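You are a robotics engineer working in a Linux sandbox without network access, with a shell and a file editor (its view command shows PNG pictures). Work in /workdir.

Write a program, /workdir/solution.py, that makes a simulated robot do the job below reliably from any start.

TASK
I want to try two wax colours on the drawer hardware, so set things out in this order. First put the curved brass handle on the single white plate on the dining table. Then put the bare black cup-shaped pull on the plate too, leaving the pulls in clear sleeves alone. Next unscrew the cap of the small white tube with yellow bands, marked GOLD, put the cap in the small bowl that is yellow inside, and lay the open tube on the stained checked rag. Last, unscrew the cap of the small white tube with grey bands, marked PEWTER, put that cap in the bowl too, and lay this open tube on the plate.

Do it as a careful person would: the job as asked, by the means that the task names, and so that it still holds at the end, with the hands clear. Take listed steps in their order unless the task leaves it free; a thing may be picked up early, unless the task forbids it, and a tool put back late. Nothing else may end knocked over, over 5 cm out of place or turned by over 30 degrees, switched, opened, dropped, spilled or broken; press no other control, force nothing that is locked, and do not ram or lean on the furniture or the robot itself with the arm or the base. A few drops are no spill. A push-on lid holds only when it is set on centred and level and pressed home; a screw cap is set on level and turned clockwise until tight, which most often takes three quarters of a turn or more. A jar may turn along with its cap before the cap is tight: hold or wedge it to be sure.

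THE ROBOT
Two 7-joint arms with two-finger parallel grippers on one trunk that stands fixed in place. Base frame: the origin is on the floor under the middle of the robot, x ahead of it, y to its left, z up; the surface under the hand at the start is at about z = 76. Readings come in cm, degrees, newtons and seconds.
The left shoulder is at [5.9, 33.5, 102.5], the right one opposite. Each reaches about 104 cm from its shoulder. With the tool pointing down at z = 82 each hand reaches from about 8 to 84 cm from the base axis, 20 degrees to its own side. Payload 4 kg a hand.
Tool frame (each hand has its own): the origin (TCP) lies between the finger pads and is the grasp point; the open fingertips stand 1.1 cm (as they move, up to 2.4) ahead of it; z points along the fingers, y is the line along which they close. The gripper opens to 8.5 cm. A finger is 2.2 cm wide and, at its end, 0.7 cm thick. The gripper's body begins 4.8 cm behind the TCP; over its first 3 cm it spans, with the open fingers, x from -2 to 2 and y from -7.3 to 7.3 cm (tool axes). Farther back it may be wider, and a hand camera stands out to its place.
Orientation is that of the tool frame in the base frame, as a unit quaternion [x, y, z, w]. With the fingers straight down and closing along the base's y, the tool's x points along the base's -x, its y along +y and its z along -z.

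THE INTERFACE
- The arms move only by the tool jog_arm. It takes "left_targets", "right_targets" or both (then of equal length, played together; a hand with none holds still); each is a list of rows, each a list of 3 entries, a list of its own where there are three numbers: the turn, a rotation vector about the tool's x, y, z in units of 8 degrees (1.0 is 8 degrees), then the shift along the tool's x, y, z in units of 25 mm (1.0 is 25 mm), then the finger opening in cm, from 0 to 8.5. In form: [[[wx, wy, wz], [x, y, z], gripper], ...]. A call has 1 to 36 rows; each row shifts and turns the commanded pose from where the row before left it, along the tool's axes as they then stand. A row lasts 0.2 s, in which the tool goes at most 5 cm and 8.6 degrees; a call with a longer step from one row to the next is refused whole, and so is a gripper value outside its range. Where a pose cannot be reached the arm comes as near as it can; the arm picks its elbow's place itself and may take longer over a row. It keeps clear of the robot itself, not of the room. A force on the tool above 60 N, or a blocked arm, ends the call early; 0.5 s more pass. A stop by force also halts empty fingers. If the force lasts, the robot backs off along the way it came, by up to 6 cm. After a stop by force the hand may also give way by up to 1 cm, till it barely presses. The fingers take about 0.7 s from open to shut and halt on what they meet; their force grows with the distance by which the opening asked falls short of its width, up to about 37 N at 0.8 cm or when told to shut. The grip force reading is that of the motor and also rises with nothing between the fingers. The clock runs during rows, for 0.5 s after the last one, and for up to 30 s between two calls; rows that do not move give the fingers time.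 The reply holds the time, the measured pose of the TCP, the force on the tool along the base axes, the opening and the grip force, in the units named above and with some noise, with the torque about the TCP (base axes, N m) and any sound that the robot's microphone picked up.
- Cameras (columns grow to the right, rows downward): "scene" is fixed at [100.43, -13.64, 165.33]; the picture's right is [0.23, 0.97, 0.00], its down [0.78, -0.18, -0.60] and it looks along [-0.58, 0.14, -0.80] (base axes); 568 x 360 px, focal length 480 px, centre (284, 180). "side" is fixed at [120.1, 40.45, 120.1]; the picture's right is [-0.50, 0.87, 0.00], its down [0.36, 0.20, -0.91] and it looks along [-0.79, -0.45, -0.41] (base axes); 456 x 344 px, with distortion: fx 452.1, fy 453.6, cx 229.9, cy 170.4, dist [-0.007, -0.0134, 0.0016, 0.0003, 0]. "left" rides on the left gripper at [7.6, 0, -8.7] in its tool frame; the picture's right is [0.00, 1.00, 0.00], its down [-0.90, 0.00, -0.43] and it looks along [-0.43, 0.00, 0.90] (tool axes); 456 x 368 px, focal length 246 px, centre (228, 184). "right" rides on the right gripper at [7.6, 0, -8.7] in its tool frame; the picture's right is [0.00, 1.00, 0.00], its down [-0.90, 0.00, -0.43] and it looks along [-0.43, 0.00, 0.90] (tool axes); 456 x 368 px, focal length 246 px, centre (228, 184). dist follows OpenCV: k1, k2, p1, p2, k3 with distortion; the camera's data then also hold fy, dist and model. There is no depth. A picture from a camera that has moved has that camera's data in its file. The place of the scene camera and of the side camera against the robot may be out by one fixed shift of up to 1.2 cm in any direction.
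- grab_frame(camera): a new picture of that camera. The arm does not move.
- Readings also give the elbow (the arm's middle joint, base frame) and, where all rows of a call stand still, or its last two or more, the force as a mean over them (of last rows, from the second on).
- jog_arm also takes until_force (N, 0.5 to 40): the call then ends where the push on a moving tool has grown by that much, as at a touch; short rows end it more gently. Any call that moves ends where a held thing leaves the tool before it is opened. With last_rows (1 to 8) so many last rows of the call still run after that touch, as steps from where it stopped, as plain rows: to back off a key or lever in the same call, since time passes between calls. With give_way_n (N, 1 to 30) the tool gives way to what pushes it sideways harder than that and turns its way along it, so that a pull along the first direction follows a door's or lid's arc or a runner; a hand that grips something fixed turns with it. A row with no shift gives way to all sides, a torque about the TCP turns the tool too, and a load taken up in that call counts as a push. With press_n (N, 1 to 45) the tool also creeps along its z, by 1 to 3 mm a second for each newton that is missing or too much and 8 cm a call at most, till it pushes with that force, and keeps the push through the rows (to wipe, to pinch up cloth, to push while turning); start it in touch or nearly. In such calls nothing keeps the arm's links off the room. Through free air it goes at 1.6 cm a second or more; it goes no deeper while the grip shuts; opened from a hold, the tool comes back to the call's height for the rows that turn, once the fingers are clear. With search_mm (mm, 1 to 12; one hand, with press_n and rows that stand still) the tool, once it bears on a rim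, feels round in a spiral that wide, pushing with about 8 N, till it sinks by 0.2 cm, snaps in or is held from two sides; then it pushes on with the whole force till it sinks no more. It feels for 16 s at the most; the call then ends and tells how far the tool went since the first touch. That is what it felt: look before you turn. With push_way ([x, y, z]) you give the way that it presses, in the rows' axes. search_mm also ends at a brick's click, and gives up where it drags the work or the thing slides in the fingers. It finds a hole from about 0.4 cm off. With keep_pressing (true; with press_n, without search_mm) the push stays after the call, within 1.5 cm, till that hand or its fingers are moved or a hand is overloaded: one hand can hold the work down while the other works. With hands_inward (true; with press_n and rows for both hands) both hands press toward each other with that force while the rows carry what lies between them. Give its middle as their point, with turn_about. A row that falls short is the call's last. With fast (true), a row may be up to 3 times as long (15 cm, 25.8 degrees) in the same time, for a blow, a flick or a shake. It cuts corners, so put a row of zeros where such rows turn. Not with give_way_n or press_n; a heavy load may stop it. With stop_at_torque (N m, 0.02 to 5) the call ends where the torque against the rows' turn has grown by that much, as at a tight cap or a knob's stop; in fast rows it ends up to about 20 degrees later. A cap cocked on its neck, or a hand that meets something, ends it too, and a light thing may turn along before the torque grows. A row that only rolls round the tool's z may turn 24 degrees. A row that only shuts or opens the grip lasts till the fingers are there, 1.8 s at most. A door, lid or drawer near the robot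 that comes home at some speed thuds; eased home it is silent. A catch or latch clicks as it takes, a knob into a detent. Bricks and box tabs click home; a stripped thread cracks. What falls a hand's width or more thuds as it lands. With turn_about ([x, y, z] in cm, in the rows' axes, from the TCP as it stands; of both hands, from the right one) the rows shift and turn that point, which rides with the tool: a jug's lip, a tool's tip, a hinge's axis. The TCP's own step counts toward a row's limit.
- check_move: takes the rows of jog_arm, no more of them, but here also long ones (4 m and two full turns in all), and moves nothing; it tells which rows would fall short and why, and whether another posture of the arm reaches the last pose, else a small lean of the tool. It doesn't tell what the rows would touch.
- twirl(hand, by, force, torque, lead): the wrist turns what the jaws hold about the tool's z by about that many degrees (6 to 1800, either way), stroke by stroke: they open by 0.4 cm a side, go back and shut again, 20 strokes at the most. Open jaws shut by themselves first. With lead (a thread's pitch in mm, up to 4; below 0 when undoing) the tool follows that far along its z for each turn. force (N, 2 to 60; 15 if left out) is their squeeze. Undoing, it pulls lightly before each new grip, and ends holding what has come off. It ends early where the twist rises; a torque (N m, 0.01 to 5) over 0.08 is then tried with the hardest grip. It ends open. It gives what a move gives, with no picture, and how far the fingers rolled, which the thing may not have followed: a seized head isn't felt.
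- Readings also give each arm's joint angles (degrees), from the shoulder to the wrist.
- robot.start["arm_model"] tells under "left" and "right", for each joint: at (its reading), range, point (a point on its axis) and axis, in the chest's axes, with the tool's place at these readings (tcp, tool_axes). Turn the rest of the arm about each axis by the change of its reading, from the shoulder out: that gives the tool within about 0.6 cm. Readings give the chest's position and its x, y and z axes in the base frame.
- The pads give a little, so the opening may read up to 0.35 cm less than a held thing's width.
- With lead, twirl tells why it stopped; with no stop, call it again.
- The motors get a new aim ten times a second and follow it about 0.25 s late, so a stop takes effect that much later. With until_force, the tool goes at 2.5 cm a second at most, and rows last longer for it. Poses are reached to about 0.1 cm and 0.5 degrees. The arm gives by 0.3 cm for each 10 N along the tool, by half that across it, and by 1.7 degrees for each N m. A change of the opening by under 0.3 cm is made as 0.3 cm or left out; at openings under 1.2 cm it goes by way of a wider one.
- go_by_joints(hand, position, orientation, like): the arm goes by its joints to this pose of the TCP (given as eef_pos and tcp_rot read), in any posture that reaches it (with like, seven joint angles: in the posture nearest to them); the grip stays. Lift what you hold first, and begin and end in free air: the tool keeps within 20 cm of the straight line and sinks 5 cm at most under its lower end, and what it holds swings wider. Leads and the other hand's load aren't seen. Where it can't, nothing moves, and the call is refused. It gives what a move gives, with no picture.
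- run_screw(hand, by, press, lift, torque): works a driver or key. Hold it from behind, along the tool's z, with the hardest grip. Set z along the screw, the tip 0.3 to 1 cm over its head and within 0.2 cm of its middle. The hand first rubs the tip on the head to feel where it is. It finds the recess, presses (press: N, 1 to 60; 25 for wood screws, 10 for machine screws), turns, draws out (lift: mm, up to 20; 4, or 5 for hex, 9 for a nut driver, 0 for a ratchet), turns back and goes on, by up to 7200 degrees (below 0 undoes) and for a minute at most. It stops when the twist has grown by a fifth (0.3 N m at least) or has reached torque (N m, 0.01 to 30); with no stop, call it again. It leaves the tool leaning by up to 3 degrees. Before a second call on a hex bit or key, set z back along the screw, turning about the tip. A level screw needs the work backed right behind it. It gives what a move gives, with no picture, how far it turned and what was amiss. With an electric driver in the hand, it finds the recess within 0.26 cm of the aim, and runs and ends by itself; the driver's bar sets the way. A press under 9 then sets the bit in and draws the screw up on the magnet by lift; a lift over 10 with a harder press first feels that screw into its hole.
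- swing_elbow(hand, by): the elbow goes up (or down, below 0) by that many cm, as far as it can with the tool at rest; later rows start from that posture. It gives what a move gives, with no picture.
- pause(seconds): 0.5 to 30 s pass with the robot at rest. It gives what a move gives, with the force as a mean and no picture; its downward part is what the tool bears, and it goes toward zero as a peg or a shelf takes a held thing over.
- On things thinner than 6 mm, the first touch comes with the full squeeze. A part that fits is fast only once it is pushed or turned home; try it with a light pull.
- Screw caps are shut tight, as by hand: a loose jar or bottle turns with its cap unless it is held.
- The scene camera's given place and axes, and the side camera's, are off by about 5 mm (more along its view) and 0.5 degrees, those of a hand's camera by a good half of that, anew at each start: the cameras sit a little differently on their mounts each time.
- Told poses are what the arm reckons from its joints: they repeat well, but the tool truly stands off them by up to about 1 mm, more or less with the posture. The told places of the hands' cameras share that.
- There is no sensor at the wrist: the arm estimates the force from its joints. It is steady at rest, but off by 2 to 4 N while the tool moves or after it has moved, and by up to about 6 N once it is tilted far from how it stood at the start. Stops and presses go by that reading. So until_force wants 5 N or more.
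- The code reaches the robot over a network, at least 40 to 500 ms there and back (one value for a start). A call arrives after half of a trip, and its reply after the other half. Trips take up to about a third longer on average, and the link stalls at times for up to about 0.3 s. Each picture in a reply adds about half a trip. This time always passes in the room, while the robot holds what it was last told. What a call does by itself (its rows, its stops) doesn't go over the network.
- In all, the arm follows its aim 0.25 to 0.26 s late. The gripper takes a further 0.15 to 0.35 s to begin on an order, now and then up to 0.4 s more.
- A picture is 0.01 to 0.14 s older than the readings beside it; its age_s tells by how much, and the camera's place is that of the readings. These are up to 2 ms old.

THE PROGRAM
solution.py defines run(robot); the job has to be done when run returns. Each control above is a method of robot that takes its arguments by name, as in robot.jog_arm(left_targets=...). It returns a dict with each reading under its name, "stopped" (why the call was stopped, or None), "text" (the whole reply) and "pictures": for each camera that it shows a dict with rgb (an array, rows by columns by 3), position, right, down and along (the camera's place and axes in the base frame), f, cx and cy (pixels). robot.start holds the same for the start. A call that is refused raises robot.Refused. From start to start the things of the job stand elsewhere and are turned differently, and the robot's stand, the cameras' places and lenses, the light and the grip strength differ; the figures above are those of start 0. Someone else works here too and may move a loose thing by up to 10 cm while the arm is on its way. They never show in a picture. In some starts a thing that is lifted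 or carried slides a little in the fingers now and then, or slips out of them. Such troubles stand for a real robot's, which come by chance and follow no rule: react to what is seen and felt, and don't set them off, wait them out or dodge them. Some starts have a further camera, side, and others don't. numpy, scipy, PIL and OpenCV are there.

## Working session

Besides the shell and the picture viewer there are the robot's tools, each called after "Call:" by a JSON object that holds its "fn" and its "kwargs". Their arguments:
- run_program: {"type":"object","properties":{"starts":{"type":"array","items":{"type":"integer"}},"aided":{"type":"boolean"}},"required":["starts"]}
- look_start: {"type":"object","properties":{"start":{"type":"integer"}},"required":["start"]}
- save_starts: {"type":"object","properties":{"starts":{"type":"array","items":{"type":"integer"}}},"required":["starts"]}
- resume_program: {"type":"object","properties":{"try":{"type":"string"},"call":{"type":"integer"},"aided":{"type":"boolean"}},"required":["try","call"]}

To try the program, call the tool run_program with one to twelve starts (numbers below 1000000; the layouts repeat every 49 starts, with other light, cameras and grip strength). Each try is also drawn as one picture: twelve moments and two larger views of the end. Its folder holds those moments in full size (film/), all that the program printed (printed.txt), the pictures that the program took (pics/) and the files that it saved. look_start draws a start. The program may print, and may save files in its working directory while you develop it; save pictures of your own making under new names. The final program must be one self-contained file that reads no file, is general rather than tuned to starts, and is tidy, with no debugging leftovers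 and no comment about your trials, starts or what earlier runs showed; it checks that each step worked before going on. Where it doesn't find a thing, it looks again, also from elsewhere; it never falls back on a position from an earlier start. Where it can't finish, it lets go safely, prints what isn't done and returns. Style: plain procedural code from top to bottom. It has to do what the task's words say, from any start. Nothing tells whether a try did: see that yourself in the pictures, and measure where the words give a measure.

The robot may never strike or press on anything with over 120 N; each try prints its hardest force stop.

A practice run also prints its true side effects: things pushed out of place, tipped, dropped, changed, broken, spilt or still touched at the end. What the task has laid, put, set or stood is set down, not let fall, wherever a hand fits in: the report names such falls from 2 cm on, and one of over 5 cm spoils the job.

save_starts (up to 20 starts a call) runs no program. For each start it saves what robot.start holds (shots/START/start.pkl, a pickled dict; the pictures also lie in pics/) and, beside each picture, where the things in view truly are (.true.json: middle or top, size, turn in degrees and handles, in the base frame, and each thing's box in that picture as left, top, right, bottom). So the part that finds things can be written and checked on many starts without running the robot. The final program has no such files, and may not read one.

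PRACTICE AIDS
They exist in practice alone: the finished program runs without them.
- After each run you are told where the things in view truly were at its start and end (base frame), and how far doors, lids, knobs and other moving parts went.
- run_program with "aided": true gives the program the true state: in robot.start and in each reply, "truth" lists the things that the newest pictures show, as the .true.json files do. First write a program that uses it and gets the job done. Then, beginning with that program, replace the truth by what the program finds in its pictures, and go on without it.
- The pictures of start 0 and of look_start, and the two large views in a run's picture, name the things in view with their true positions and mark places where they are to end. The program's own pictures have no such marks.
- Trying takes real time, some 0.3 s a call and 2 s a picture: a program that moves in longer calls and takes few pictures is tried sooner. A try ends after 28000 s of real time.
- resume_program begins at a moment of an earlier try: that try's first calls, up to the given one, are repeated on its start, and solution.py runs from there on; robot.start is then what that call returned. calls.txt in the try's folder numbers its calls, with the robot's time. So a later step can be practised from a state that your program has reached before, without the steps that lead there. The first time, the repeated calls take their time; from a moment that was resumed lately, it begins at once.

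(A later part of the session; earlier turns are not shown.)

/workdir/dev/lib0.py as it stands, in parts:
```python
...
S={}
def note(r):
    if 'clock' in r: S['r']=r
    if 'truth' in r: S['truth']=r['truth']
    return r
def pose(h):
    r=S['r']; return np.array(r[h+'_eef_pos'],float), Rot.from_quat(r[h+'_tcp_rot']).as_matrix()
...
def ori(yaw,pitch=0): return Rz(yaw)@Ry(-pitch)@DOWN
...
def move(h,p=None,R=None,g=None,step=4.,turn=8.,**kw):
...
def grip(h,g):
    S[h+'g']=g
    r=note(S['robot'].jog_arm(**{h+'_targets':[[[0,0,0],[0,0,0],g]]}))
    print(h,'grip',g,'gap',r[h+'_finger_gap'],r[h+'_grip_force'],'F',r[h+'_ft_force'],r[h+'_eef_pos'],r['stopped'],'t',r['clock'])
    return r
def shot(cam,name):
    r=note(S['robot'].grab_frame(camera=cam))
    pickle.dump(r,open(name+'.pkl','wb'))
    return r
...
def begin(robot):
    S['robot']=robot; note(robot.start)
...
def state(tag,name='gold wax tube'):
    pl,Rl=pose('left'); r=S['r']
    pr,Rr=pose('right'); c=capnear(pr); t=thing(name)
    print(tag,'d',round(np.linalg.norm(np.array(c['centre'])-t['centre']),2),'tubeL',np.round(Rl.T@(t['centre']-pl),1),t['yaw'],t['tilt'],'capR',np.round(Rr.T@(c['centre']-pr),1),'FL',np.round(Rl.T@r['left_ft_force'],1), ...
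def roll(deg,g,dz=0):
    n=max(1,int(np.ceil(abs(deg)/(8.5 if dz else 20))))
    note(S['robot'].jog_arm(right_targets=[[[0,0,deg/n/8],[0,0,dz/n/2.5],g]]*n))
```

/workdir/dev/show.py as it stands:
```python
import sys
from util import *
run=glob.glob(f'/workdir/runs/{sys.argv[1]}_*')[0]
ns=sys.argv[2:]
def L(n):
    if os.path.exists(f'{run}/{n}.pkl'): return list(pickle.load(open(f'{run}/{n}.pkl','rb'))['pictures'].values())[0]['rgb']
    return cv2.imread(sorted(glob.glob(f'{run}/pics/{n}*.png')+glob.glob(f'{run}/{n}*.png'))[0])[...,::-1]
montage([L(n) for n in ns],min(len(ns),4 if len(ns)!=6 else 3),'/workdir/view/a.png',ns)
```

View /workdir/view/a.png

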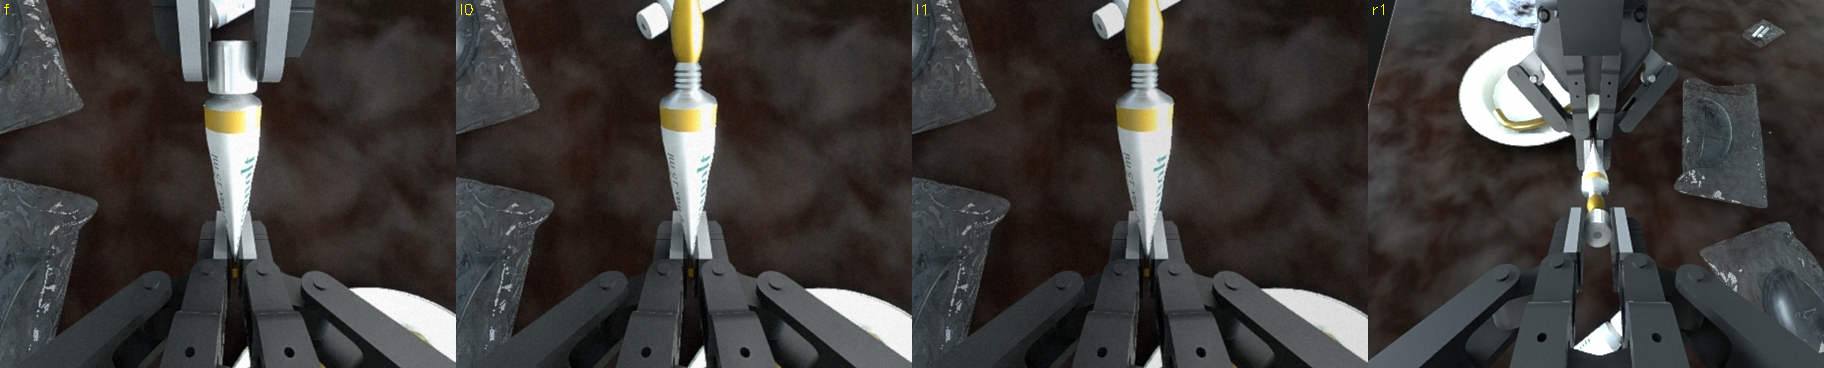

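```bash
cd /workdir; cat dev/lib0.py > solution.py; cat >> solution.py <<'E'
def run(robot):
    begin(robot); h='right'; S['leftg']=4
    pl,Rl=pose('left'); pr,Rr=pose('right'); a=-Rr[:,2]
    move('left',pl+Rl@[0,0,0.9]-a*0.6); grip('left',0); state('face'); w=S['r']['left_finger_gap']
    tot=0
    for k in range(4):
        roll(0,0)
        if k==1:
            grip('left',w+0.6); grip('left',w-0.2)
        roll(-180,0,-0.1); tot+=180; state(tot)
        if k==3: break
        roll(0,2.8); roll(180,2.8); state('back')
    pr,Rr=pose('right')
    move('right',pr-Rr[:,2]*3,g=0,step=.2,until_force=5); state('off')
    shot('left','l0')
    note(robot.pause(seconds=20))
    shot('left','l1')
    note(robot.jog_arm(left_targets=[[[0,0,0],[0,0,0],w-0.3]])); state('x'); shot('left','l2')
    grip('left',0); note(robot.pause(seconds=3)); shot('left','l3')
    move('right',[45,-25,95])
    move('left',[43.5,10,86],ori(20,7)); move('left',[43.5,10,79],step=.3,until_force=5); grip('left',3.5); state('laid'); move('left',[43.5,10,86]); note(robot.pause(seconds=20)); shot('left','l4')
E
```

```text
(no output)
```

Call:
{"fn": "resume_program", "kwargs": {"try": "012_start0", "call": 50, "aided": true}}

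```text
start 0: the program ran to its end; ended at 203 s after 34 calls; force stops 0; side effects: gold tube/cap is still touched; picture: runs/014_start0/film.png
truly, at the start (base frame, cm): curved brass handle middle [64.0, 10.8, 76.5], turned -166.0 degrees; tea plate middle [43.5, 8.6, 77.0], turned 6.0 degrees; cup pull middle [66.3, 30.0, 77.1], turned 103.0 degrees; gold wax tube middle [46.6, -8.6, 76.7], turned 110.0 degrees; small bowl middle [40.1, -39.2, 78.3], turned -133.0 degrees; checked rag middle [42.9, 28.0, 76.3], its own corners [[37.8, 36.7, 76.8], [35.5, 26.0, 76.3], [52.8, 20.3, 76.1], [53.7, 24.9, 76.6]], 100% lying open; pewter wax tube middle [45.3, -19.0, 76.7], turned 120.0 degrees; tube cap middle [48.5, -17.1, 77.2], turned 120.0 degrees; tube cap middle [50.1, -7.3, 77.2], turned 110.0 degrees; pull sleeve middle [61.9, -19.3, 77.0], its own corners [[65.4, -11.6, 76.8], [56.2, -12.8, 76.4], [59.2, -27.1, 77.0], [67.3, -25.7, 77.0]], 92% lying open; wrapped cup pull middle [62.2, -20.4, 77.2], turned 100.0 degrees; pull sleeve middle [62.7, -1.8, 77.0], its own corners [[55.8, -6.7, 76.9], [64.4, -10.3, 76.4], [69.0, 3.6, 77.0], [61.2, 6.4, 77.0]], 93% lying open; wrapped cup pull middle [63.0, -0.7, 77.2], turned -110.0 degrees; empty sleeve middle [56.0, -37.8, 76.1], its own corners [[52.7, -46.2, 76.2], [61.9, -44.5, 76.3], [59.2, -29.8, 76.1], [50.2, -31.4, 76.3]], 100% lying open; machine screw middle [75.2, 14.5, 76.4], turned 37.0 degrees; machine screw middle [75.8, 14.2, 76.4], turned -142.0 degrees
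truly, at the end (base frame, cm): curved brass handle middle [44.8, 4.6, 78.0], turned -161.0 degrees; tea plate middle [43.5, 8.7, 77.0], turned 6.0 degrees; cup pull middle [65.9, 29.9, 77.1], turned 103.0 degrees; gold wax tube middle [44.2, 9.5, 77.2], turned 115.0 degrees; small bowl middle [40.1, -39.2, 78.3], turned -133.0 degrees; checked rag middle [42.9, 28.0, 76.3], its own corners [[37.8, 36.7, 76.8], [35.5, 26.0, 76.3], [52.8, 20.3, 76.1], [53.7, 24.9, 76.6]], 100% lying open; pewter wax tube middle [45.3, -19.0, 76.7], turned 120.0 degrees; tube cap middle [45.3, -23.6, 93.7], turned -127.0 degrees; tube cap middle [48.5, -17.1, 77.2], turned 120.0 degrees; wrapped cup pull middle [63.0, -0.7, 77.2], turned -110.0 degrees; pull sleeve middle [62.6, -1.8, 76.9], its own corners [[55.8, -6.7, 76.7], [64.4, -10.3, 76.4], [69.0, 3.6, 77.0], [61.3, 6.4, 77.1]], 93% lying open; pull sleeve middle [61.9, -19.3, 77.0], its own corners [[65.4, -11.6, 76.8], [56.2, -12.8, 76.4], [59.2, -27.1, 77.0], [67.3, -25.7, 77.0]], 92% lying open; empty sleeve middle [56.0, -37.8, 76.1], its own corners [[52.7, -46.2, 76.2], [61.9, -44.5, 76.3], [59.2, -29.8, 76.1], [50.2, -31.4, 76.3]], 100% lying open; wrapped cup pull middle [62.2, -20.4, 77.2], turned 100.0 degrees; machine screw middle [75.2, 14.5, 76.4], turned 37.0 degrees; machine screw middle [75.8, 14.2, 76.4], turned -142.0 degrees
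```

```bash
cd /workdir; cat runs/014*/log.txt | sed "s/{'foot.*//; s/ F \[[^]]*\]//"; cd dev; python3 show.py 014 l0 l1 l3 l4
```

```text
left move [47.99 -6.07 82.72] err [-0.   -0.    0.06] 0.13 stop  gap 4.03 0.2
left grip 0 gap 1.64 36.4 [48.06, -6.08, 82.74] None t 93.3
face d 3.8 tubeL [-0.4 -0.   0.7] -127.0 53 capR [-0.1  0.   2.2] FL [ 1.  -0.4 -0.3] FRz -1.3 gaps 1.64 36.4 1.52  elb 135 [-80.  49. -27.]
180 d 3.94 tubeL [-0.5 -0.1  0.7] -127.0 52 capR [-0.1  0.   2.1] FL [ 0.7 -1.9 -0. ] FRz -1.8 gaps 1.64 37.3 1.49  elb 134 [-76.  40. 151.]
back d 3.94 tubeL [-0.4 -0.   0.7] -127.0 52 capR [-0.1  0.2  2. ] FL [1.2 0.7 0.1] FRz -1.1 gaps 1.64 37.1 2.79  elb 135 [-81.  49. -26.]
left grip 2.2399999999999998 gap 2.2 0.0 [47.96, -6.05, 82.75] None t 108.2
left grip 1.44 gap 1.64 6.4 [48.05, -6.05, 82.74] None t 109.4
360 d 3.99 tubeL [-0.4 -0.1  0.8] -126.0 49 capR [-0.   0.1  2. ] FL [ 1.1 -1.9  1.3] FRz -2.1 gaps 1.64 5.8 1.49  elb 134 [-76.  41. 152.]
back d 3.92 tubeL [-0.4 -0.1  0.9] -126.0 49 capR [-0.2  0.2  2. ] FL [0.6 1.5 0.4] FRz -1.1 gaps 1.64 6.1 2.79  elb 135 [-81.  50. -26.]
540 d 4.03 tubeL [-0.4 -0.1  0.8] -127.0 51 capR [-0.1 -0.   2. ] FL [ 1.6 -1.4  1.2] FRz -1.9 gaps 1.64 6.1 1.49  elb 134 [-77.  42. 152.]
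back d 4.09 tubeL [-0.4 -0.1  0.9] -127.0 51 capR [-0.1  0.3  1.8] FL [ 0.7  1.7 -0.4] FRz -1.6 gaps 1.64 6.5 2.79  elb 135 [-81.  50. -26.]
720 d 4.08 tubeL [-0.4 -0.1  0.8] -128.0 53 capR [-0.1  0.   1.9] FL [-0.2 -1.2 -0.8] FRz -3.0 gaps 1.64 5.9 1.52  elb 135 [-78.  43. 152.]
right move [ 47.05 -13.1   87.52] err [ 0.03  0.02 -0.09] 0.36 stop  gap 1.52 36.8
off d 6.96 tubeL [-0.3 -0.1  0.8] -128.0 53 capR [-0.1 -0.   1.9] FL [ 0.9  0.8 -0.5] FRz -0.8 gaps 1.64 5.8 1.52  elb 136 [-73.  46. 148.]
x d 6.96 tubeL [-0.3 -0.1  0.8] -129.0 53 capR [-0.1 -0.   1.9] FL [ 0.8  0.9 -0.6] FRz -0.8 gaps 1.64 9.8 1.49  elb 136 [-73.  46. 148.]
left grip 0 gap 1.64 36.1 [47.96, -6.07, 82.71] None t 166.8
right move [ 45. -25.  95.] err [ 0.02 -0.01 -0.01] 0.19 stop  gap 1.49 37.4
left move [43.5 10.  86. ] err [0.09 0.02 0.04] 0.55 stop  gap 1.64 35.8
left move [43.5 10.  79. ] err [-0.06 -0.1   0.01] 0.2 stop  gap 1.64 36.3
left grip 3.5 gap 3.47 0.1 [43.44, 9.92, 79.02] None t 181.3
laid d 36.91 tubeL [-0.3 -0.7  1.9] 114.0 87 capR [-0.1  0.1  1.9] FL [ 0.8 -0.6 -1. ] FRz -1.3 gaps 3.47 0.1 1.49  elb 140 [-53.  65. 139.]
left move [43.5 10.  86. ] err [ 0.02  0.08 -0.05] 0.2 stop  gap 3.47 0.0
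```

View /workdir/view/a.png

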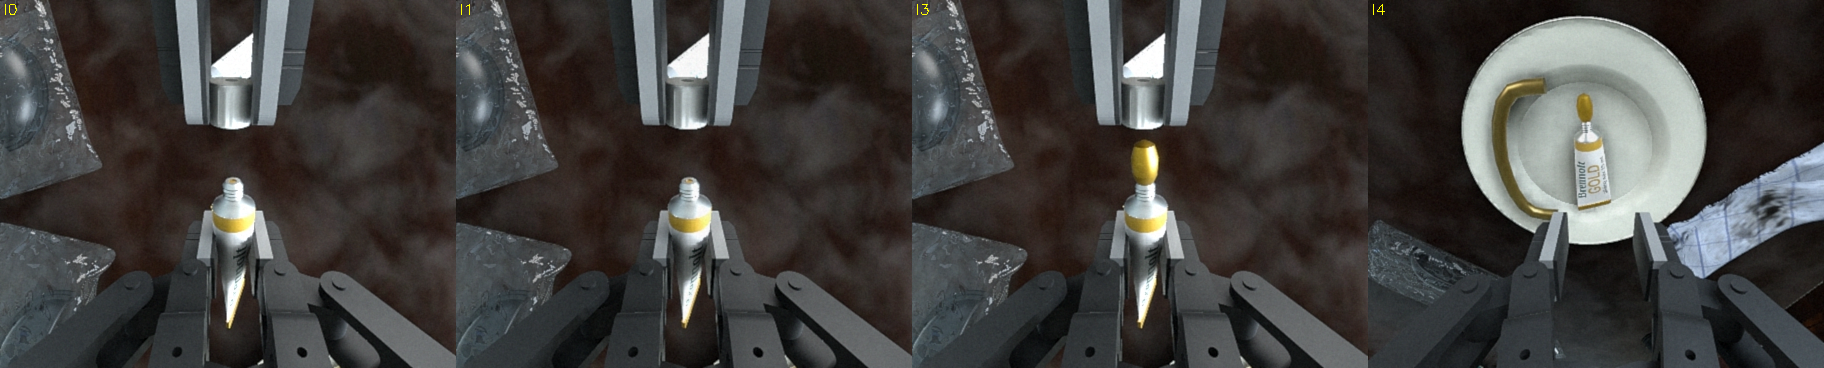

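```bash
cd /workdir; ls; ls dev runs; cat dev/lib0.py; cat dev/util.py; cat dev/show.py
```

```text
dev
pics
runs
shots
solution.py
start0
view
dev:
lib0.py
show.py
util.py

runs:
003_start0
004_start0
005_start0
006_start0
007_start0
008_start0
009_start0
010_start0
011_start0
012_start0
013_start0
014_start0
import numpy as np, pickle, time, os
from scipy.spatial.transform import Rotation as Rot
S={}
def note(r):
    if 'clock' in r: S['r']=r
    if 'truth' in r: S['truth']=r['truth']
    return r
def pose(h):
    r=S['r']; return np.array(r[h+'_eef_pos'],float), Rot.from_quat(r[h+'_tcp_rot']).as_matrix()
def Rz(a): return Rot.from_euler('z',a,degrees=True).as_matrix()
def Ry(a): return Rot.from_euler('y',a,degrees=True).as_matrix()
def Rx(a): return Rot.from_euler('x',a,degrees=True).as_matrix()
DOWN=np.diag([-1.,1,-1])
def ori(yaw,pitch=0): return Rz(yaw)@Ry(-pitch)@DOWN
def rows_to(h,p,R,g,step=4.,turn=8.,start=None):
    p0,R0=start or pose(h)
    w=Rot.from_matrix(R0.T@R).as_rotvec()
    n=max(1,int(np.ceil(np.linalg.norm(p-p0)/step)),int(np.ceil(np.degrees(np.linalg.norm(w))/turn)))
    rows=[]
    for i in range(n):
        Ri=R0@Rot.from_rotvec(w*i/n).as_matrix()
        rows.append([list(np.degrees(w)/n/8),list(Ri.T@(p-p0)/n/2.5),g])
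    return rows
def move(h,p=None,R=None,g=None,step=4.,turn=8.,**kw):
    p0,R0=pose(h)
    p=p0 if p is None else np.array(p,float); R=R0 if R is None else R
    if g is not None: S[h+'g']=g
    rows=rows_to(h,p,R,S.get(h+'g',8.5),step,turn)
    for k in range(0,len(rows),36):
        r=note(S['robot'].jog_arm(**{h+'_targets':rows[k:k+36]},**kw))
        if r['stopped']: break
    p1,R1=pose(h)
    print(h,'move',np.round(p,2),'err',np.round(p1-p,2),round(np.degrees(Rot.from_matrix(R1.T@R).magnitude()),2),'stop',(r['stopped'] or '')[28:60],'F',r[h+'_ft_force'],'gap',r[h+'_finger_gap'],r[h+'_grip_force'],*(['q',r[h+'_joint angles']] if S.get('q') else []))
    return r
def grip(h,g):
    S[h+'g']=g
    r=note(S['robot'].jog_arm(**{h+'_targets':[[[0,0,0],[0,0,0],g]]}))
    print(h,'grip',g,'gap',r[h+'_finger_gap'],r[h+'_grip_force'],'F',r[h+'_ft_force'],r[h+'_eef_pos'],r['stopped'],'t',r['clock'])
    return r
def shot(cam,name):
    r=note(S['robot'].grab_frame(camera=cam))
    pickle.dump(r,open(name+'.pkl','wb'))
    return r
def thing(name,k=0):
    t=S['truth']
    if isinstance(t,dict): t=t['things']
    return [x for x in t if x['name']==name][k]
def begin(robot):
    S['robot']=robot; note(robot.start)
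def u(a): return np.array([np.cos(np.radians(a)),np.sin(np.radians(a)),0.])
def at(c,z): return np.array([c[0],c[1],z],float)
def tell(*names):
    for n in names:
        for t in S['truth']:
            if t['name']==n: print('   T',n,t['centre'],t.get('yaw'),t.get('tilt'),{k:v for k,v in t.items() if k not in('name','centre','yaw','tilt','size','box')})
def capnear(p):
    return min([t for t in S['truth'] if t['name']=='tube cap'],key=lambda t:np.linalg.norm(np.array(t['centre'])-p))
def tw(**k):
    r=note(S['robot'].twirl(hand='right',**k)); print('twirl',k,r['clock'],r['text'].split('\n')[-3:],r['stopped'],r['right_finger_gap'],r['left_finger_gap'],r['left_grip_force'],r['right_eef_pos'],r['right_joint angles']); return r
import builtins
def print(*a):
    with open('log.txt','a') as f: builtins.print(*a,file=f)
def state(tag,name='gold wax tube'):
    pl,Rl=pose('left'); r=S['r']
    pr,Rr=pose('right'); c=capnear(pr); t=thing(name)
    print(tag,'d',round(np.linalg.norm(np.array(c['centre'])-t['centre']),2),'tubeL',np.round(Rl.T@(t['centre']-pl),1),t['yaw'],t['tilt'],'capR',np.round(Rr.T@(c['centre']-pr),1),'FL',np.round(Rl.T@r['left_ft_force'],1),'FRz',np.round(Rr[:,2]@r['right_ft_force'],1),'gaps',r['left_finger_gap'],r['left_grip_force'],r['right_finger_gap'],r['stopped'] or '','elb',round(r['right_elbow'][2]),np.round(r['right_joint angles'][4:]))
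def roll(deg,g,dz=0):
    n=max(1,int(np.ceil(abs(deg)/(8.5 if dz else 20))))
    note(S['robot'].jog_arm(right_targets=[[[0,0,deg/n/8],[0,0,dz/n/2.5],g]]*n))
import pickle, json, numpy as np, cv2, glob, os
def load(s): return pickle.load(open(f'/workdir/shots/{s}/start.pkl','rb'))
def truth(s,cam='scene'): return json.load(open(f'/workdir/shots/{s}/pics/000_{cam}.true.json'))['things']
def T(s,name,cam='scene'): return [t for t in truth(s,cam) if t['name']==name]
def montage(ims,cols,path,labels=None):
    h=max(i.shape[0] for i in ims); w=max(i.shape[1] for i in ims)
    rows=(len(ims)+cols-1)//cols
    M=np.zeros((rows*h,cols*w,3),np.uint8)
    for k,i in enumerate(ims):
        if i.ndim==2: i=np.dstack([i]*3)
        i=np.ascontiguousarray(i).copy()
        if labels: cv2.putText(i,str(labels[k]),(3,14),0,0.5,(255,255,0),1)
        M[k//cols*h:k//cols*h+i.shape[0],k%cols*w:k%cols*w+i.shape[1]]=i
    cv2.imwrite(path,M[...,::-1])
def proj(p,P):
    d=np.asarray(P,float)-p['position']; z=d@p['along']
    return np.stack([p['cx']+p['f']*(d@p['right'])/z, p['cy']+p.get('fy',p['f'])*(d@p['down'])/z],-1)
def rect(p,c,yaw,z,half=7,res=30):
    a=np.radians(yaw); u=np.array([np.cos(a),np.sin(a),0]); v=np.array([-np.sin(a),np.cos(a),0])
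    g=(np.arange(int(2*half*res))+.5)/res-half
    P=np.array([c[0],c[1],z])+g[None,:,None]*u-g[:,None,None]*v
    uv=proj(p,P).astype(np.float32)-0.5
    return cv2.remap(p['rgb'],uv[...,0],uv[...,1],cv2.INTER_CUBIC)
def grid(im,half=7,res=30):
    o=im.copy()
    for k in range(int(2*half)+1):
        c=(255,0,0) if k==half else (0,255,0)
        cv2.line(o,(k*res,0),(k*res,9999),c,1); cv2.line(o,(0,k*res),(9999,k*res),c,1)
    return cv2.addWeighted(o,.3,im,.7,0)
import sys
from util import *
run=glob.glob(f'/workdir/runs/{sys.argv[1]}_*')[0]
ns=sys.argv[2:]
def L(n):
    if os.path.exists(f'{run}/{n}.pkl'): return list(pickle.load(open(f'{run}/{n}.pkl','rb'))['pictures'].values())[0]['rgb']
    return cv2.imread(sorted(glob.glob(f'{run}/pics/{n}*.png')+glob.glob(f'{run}/{n}*.png'))[0])[...,::-1]
montage([L(n) for n in ns],min(len(ns),4 if len(ns)!=6 else 3),'/workdir/view/a.png',ns)
```

```bash
cd /workdir; cat solution.py | tail -120; cat shots/0/pics/000_scene.true.json | head -150
```

```text
import numpy as np, pickle, time, os
from scipy.spatial.transform import Rotation as Rot
S={}
def note(r):
    if 'clock' in r: S['r']=r
    if 'truth' in r: S['truth']=r['truth']
    return r
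def pose(h):
    r=S['r']; return np.array(r[h+'_eef_pos'],float), Rot.from_quat(r[h+'_tcp_rot']).as_matrix()
def Rz(a): return Rot.from_euler('z',a,degrees=True).as_matrix()
def Ry(a): return Rot.from_euler('y',a,degrees=True).as_matrix()
def Rx(a): return Rot.from_euler('x',a,degrees=True).as_matrix()
DOWN=np.diag([-1.,1,-1])
def ori(yaw,pitch=0): return Rz(yaw)@Ry(-pitch)@DOWN
def rows_to(h,p,R,g,step=4.,turn=8.,start=None):
    p0,R0=start or pose(h)
    w=Rot.from_matrix(R0.T@R).as_rotvec()
    n=max(1,int(np.ceil(np.linalg.norm(p-p0)/step)),int(np.ceil(np.degrees(np.linalg.norm(w))/turn)))
    rows=[]
    for i in range(n):
        Ri=R0@Rot.from_rotvec(w*i/n).as_matrix()
        rows.append([list(np.degrees(w)/n/8),list(Ri.T@(p-p0)/n/2.5),g])
    return rows
def move(h,p=None,R=None,g=None,step=4.,turn=8.,**kw):
    p0,R0=pose(h)
    p=p0 if p is None else np.array(p,float); R=R0 if R is None else R
    if g is not None: S[h+'g']=g
    rows=rows_to(h,p,R,S.get(h+'g',8.5),step,turn)
    for k in range(0,len(rows),36):
        r=note(S['robot'].jog_arm(**{h+'_targets':rows[k:k+36]},**kw))
        if r['stopped']: break
    p1,R1=pose(h)
    print(h,'move',np.round(p,2),'err',np.round(p1-p,2),round(np.degrees(Rot.from_matrix(R1.T@R).magnitude()),2),'stop',(r['stopped'] or '')[28:60],'F',r[h+'_ft_force'],'gap',r[h+'_finger_gap'],r[h+'_grip_force'],*(['q',r[h+'_joint angles']] if S.get('q') else []))
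    return r
def grip(h,g):
    S[h+'g']=g
    r=note(S['robot'].jog_arm(**{h+'_targets':[[[0,0,0],[0,0,0],g]]}))
    print(h,'grip',g,'gap',r[h+'_finger_gap'],r[h+'_grip_force'],'F',r[h+'_ft_force'],r[h+'_eef_pos'],r['stopped'],'t',r['clock'])
    return r
def shot(cam,name):
    r=note(S['robot'].grab_frame(camera=cam))
    pickle.dump(r,open(name+'.pkl','wb'))
    return r
def thing(name,k=0):
    t=S['truth']
    if isinstance(t,dict): t=t['things']
    return [x for x in t if x['name']==name][k]
def begin(robot):
    S['robot']=robot; note(robot.start)
def u(a): return np.array([np.cos(np.radians(a)),np.sin(np.radians(a)),0.])
def at(c,z): return np.array([c[0],c[1],z],float)
def tell(*names):
    for n in names:
        for t in S['truth']:
            if t['name']==n: print('   T',n,t['centre'],t.get('yaw'),t.get('tilt'),{k:v for k,v in t.items() if k not in('name','centre','yaw','tilt','size','box')})
def capnear(p):
    return min([t for t in S['truth'] if t['name']=='tube cap'],key=lambda t:np.linalg.norm(np.array(t['centre'])-p))
def tw(**k):
    r=note(S['robot'].twirl(hand='right',**k)); print('twirl',k,r['clock'],r['text'].split('\n')[-3:],r['stopped'],r['right_finger_gap'],r['left_finger_gap'],r['left_grip_force'],r['right_eef_pos'],r['right_joint angles']); return r
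import builtins
def print(*a):
    with open('log.txt','a') as f: builtins.print(*a,file=f)
def state(tag,name='gold wax tube'):
    pl,Rl=pose('left'); r=S['r']
    pr,Rr=pose('right'); c=capnear(pr); t=thing(name)
    print(tag,'d',round(np.linalg.norm(np.array(c['centre'])-t['centre']),2),'tubeL',np.round(Rl.T@(t['centre']-pl),1),t['yaw'],t['tilt'],'capR',np.round(Rr.T@(c['centre']-pr),1),'FL',np.round(Rl.T@r['left_ft_force'],1),'FRz',np.round(Rr[:,2]@r['right_ft_force'],1),'gaps',r['left_finger_gap'],r['left_grip_force'],r['right_finger_gap'],r['stopped'] or '','elb',round(r['right_elbow'][2]),np.round(r['right_joint angles'][4:]))
def roll(deg,g,dz=0):
    n=max(1,int(np.ceil(abs(deg)/(8.5 if dz else 20))))
    note(S['robot'].jog_arm(right_targets=[[[0,0,deg/n/8],[0,0,dz/n/2.5],g]]*n))
def run(robot):
    begin(robot); h='right'; S['leftg']=4
    pl,Rl=pose('left'); pr,Rr=pose('right'); a=-Rr[:,2]
    move('left',pl+Rl@[0,0,0.9]-a*0.6); grip('left',0); state('face'); w=S['r']['left_finger_gap']
    tot=0
    for k in range(4):
        roll(0,0)
        if k==1:
            grip('left',w+0.6); grip('left',w-0.2)
        roll(-180,0,-0.1); tot+=180; state(tot)
        if k==3: break
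        roll(0,2.8); roll(180,2.8); state('back')
    pr,Rr=pose('right')
    move('right',pr-Rr[:,2]*3,g=0,step=.2,until_force=5); state('off')
    shot('left','l0')
    note(robot.pause(seconds=20))
    shot('left','l1')
    note(robot.jog_arm(left_targets=[[[0,0,0],[0,0,0],w-0.3]])); state('x'); shot('left','l2')
    grip('left',0); note(robot.pause(seconds=3)); shot('left','l3')
    move('right',[45,-25,95])
    move('left',[43.5,10,86],ori(20,7)); move('left',[43.5,10,79],step=.3,until_force=5); grip('left',3.5); state('laid'); move('left',[43.5,10,86]); note(robot.pause(seconds=20)); shot('left','l4')
{"time_s": 0.0, "things": [{"name": "curved brass handle", "centre": [64.0, 10.8, 76.5], "size": [11.1, 4.3, 1.4], "yaw": -166.0, "tilt": 0, "foot_top_z": [75.8, 77.2], "box": [342, 252, 382, 300]}, {"name": "tea plate", "centre": [43.5, 8.6, 77.0], "size": [17.0, 17.0, 2.0], "yaw": 6.0, "tilt": 0, "foot_top_z": [76.0, 78.0], "box": [281, 165, 357, 228]}, {"name": "cup pull", "centre": [66.3, 30.0, 77.1], "size": [9.6, 4.0, 2.3], "yaw": 103.0, "tilt": 0, "foot_top_z": [76.0, 78.3], "box": [434, 258, 476, 287]}, {"name": "gold wax tube", "centre": [46.6, -8.6, 76.7], "size": [2.8, 1.9, 7.8], "yaw": 110.0, "tilt": 83, "foot_top_z": [75.1, 78.3], "box": [231, 211, 256, 236]}, {"name": "small bowl", "centre": [40.1, -39.2, 78.3], "size": [12.0, 11.7, 4.6], "yaw": -133.0, "tilt": 0, "foot_top_z": [76.0, 80.6], "box": [63, 195, 123, 247]}, {"name": "checked rag", "centre": [42.9, 28.0, 76.3], "corners": [[53.7, 24.9, 76.6], [38.9, 36.8, 76.9], [34.9, 27.9, 76.1], [48.8, 18.4, 76.1]], "top_z": 77.2, "own_corners": [[37.8, 36.7, 76.8], [35.5, 26.0, 76.3], [52.8, 20.3, 76.1], [53.7, 24.9, 76.6]], "lies_open": 1.0, "box": [368, 152, 429, 223]}, {"name": "pewter wax tube", "centre":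 [45.3, -19.0, 76.7], "size": [2.8, 1.9, 7.8], "yaw": 120.0, "tilt": 83, "foot_top_z": [75.1, 78.3], "box": [180, 216, 208, 240]}, {"name": "tube cap", "centre": [48.5, -17.1, 77.2], "size": [1.5, 1.5, 1.4], "yaw": 120.0, "tilt": 83, "foot_top_z": [76.2, 78.1], "box": [202, 235, 212, 244]}, {"name": "tube cap", "centre": [50.1, -7.3, 77.2], "size": [1.5, 1.5, 1.4], "yaw": 110.0, "tilt": 83, "foot_top_z": [76.2, 78.1], "box": [250, 232, 259, 241]}, {"name": "pull sleeve", "centre": [61.9, -19.3, 77.0], "corners": [[67.3, -25.7, 77.0], [65.4, -11.6, 76.8], [56.2, -12.8, 76.4], [59.2, -27.1, 77.0]], "top_z": 78.4, "own_corners": [[65.4, -11.6, 76.8], [56.2, -12.8, 76.4], [59.2, -27.1, 77.0], [67.3, -25.7, 77.0]], "lies_open": 0.92, "box": [163, 270, 248, 337]}, {"name": "wrapped cup pull", "centre": [62.2, -20.4, 77.2], "size": [9.6, 4.0, 2.3], "yaw": 100.0, "tilt": 0, "foot_top_z": [76.0, 78.3], "box": [179, 294, 228, 325]}, {"name": "pull sleeve", "centre": [62.7, -1.8, 77.0], "corners": [[69.0, 3.6, 77.0], [61.2, 6.4, 77.0], [55.8, -6.7, 76.9], [64.4, -10.3, 76.4]], "top_z": 78.4, "own_corners": [[55.8, -6.7, 76.9], [64.4, -10.3, 76.4], [69.0, 3.6, 77.0], [61.2, 6.4, 77.0]], "lies_open": 0.93, "box": [255, 262, 333, 309]}, {"name": "wrapped cup pull", "centre": [63.0, -0.7, 77.2], "size": [9.6, 4.0, 2.3], "yaw": -110.0, "tilt": 0, "foot_top_z": [76.0, 78.3], "box": [277, 272, 325, 297]}, {"name": "empty sleeve", "centre": [56.0, -37.8, 76.1], "corners": [[61.9, -44.5, 76.3], [59.2, -29.8, 76.1], [50.2, -31.4, 76.3], [52.7, -46.2, 76.2]], "top_z": 76.6, "own_corners": [[52.7, -46.2, 76.2], [61.9, -44.5, 76.3], [59.2, -29.8, 76.1], [50.2, -31.4, 76.3]], "lies_open": 1.0, "box": [65, 263, 150, 330]}, {"name": "machine screw", "centre": [75.2, 14.5, 76.4], "size": [2.8, 0.8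, 0.8], "yaw": 37.0, "tilt": 23, "foot_top_z": [75.8, 76.9], "box": [389, 323, 403, 334]}, {"name": "machine screw", "centre": [75.8, 14.2, 76.4], "size": [2.8, 0.8, 0.8], "yaw": -142.0, "tilt": 1, "foot_top_z": [76.0, 76.8]}]}
```

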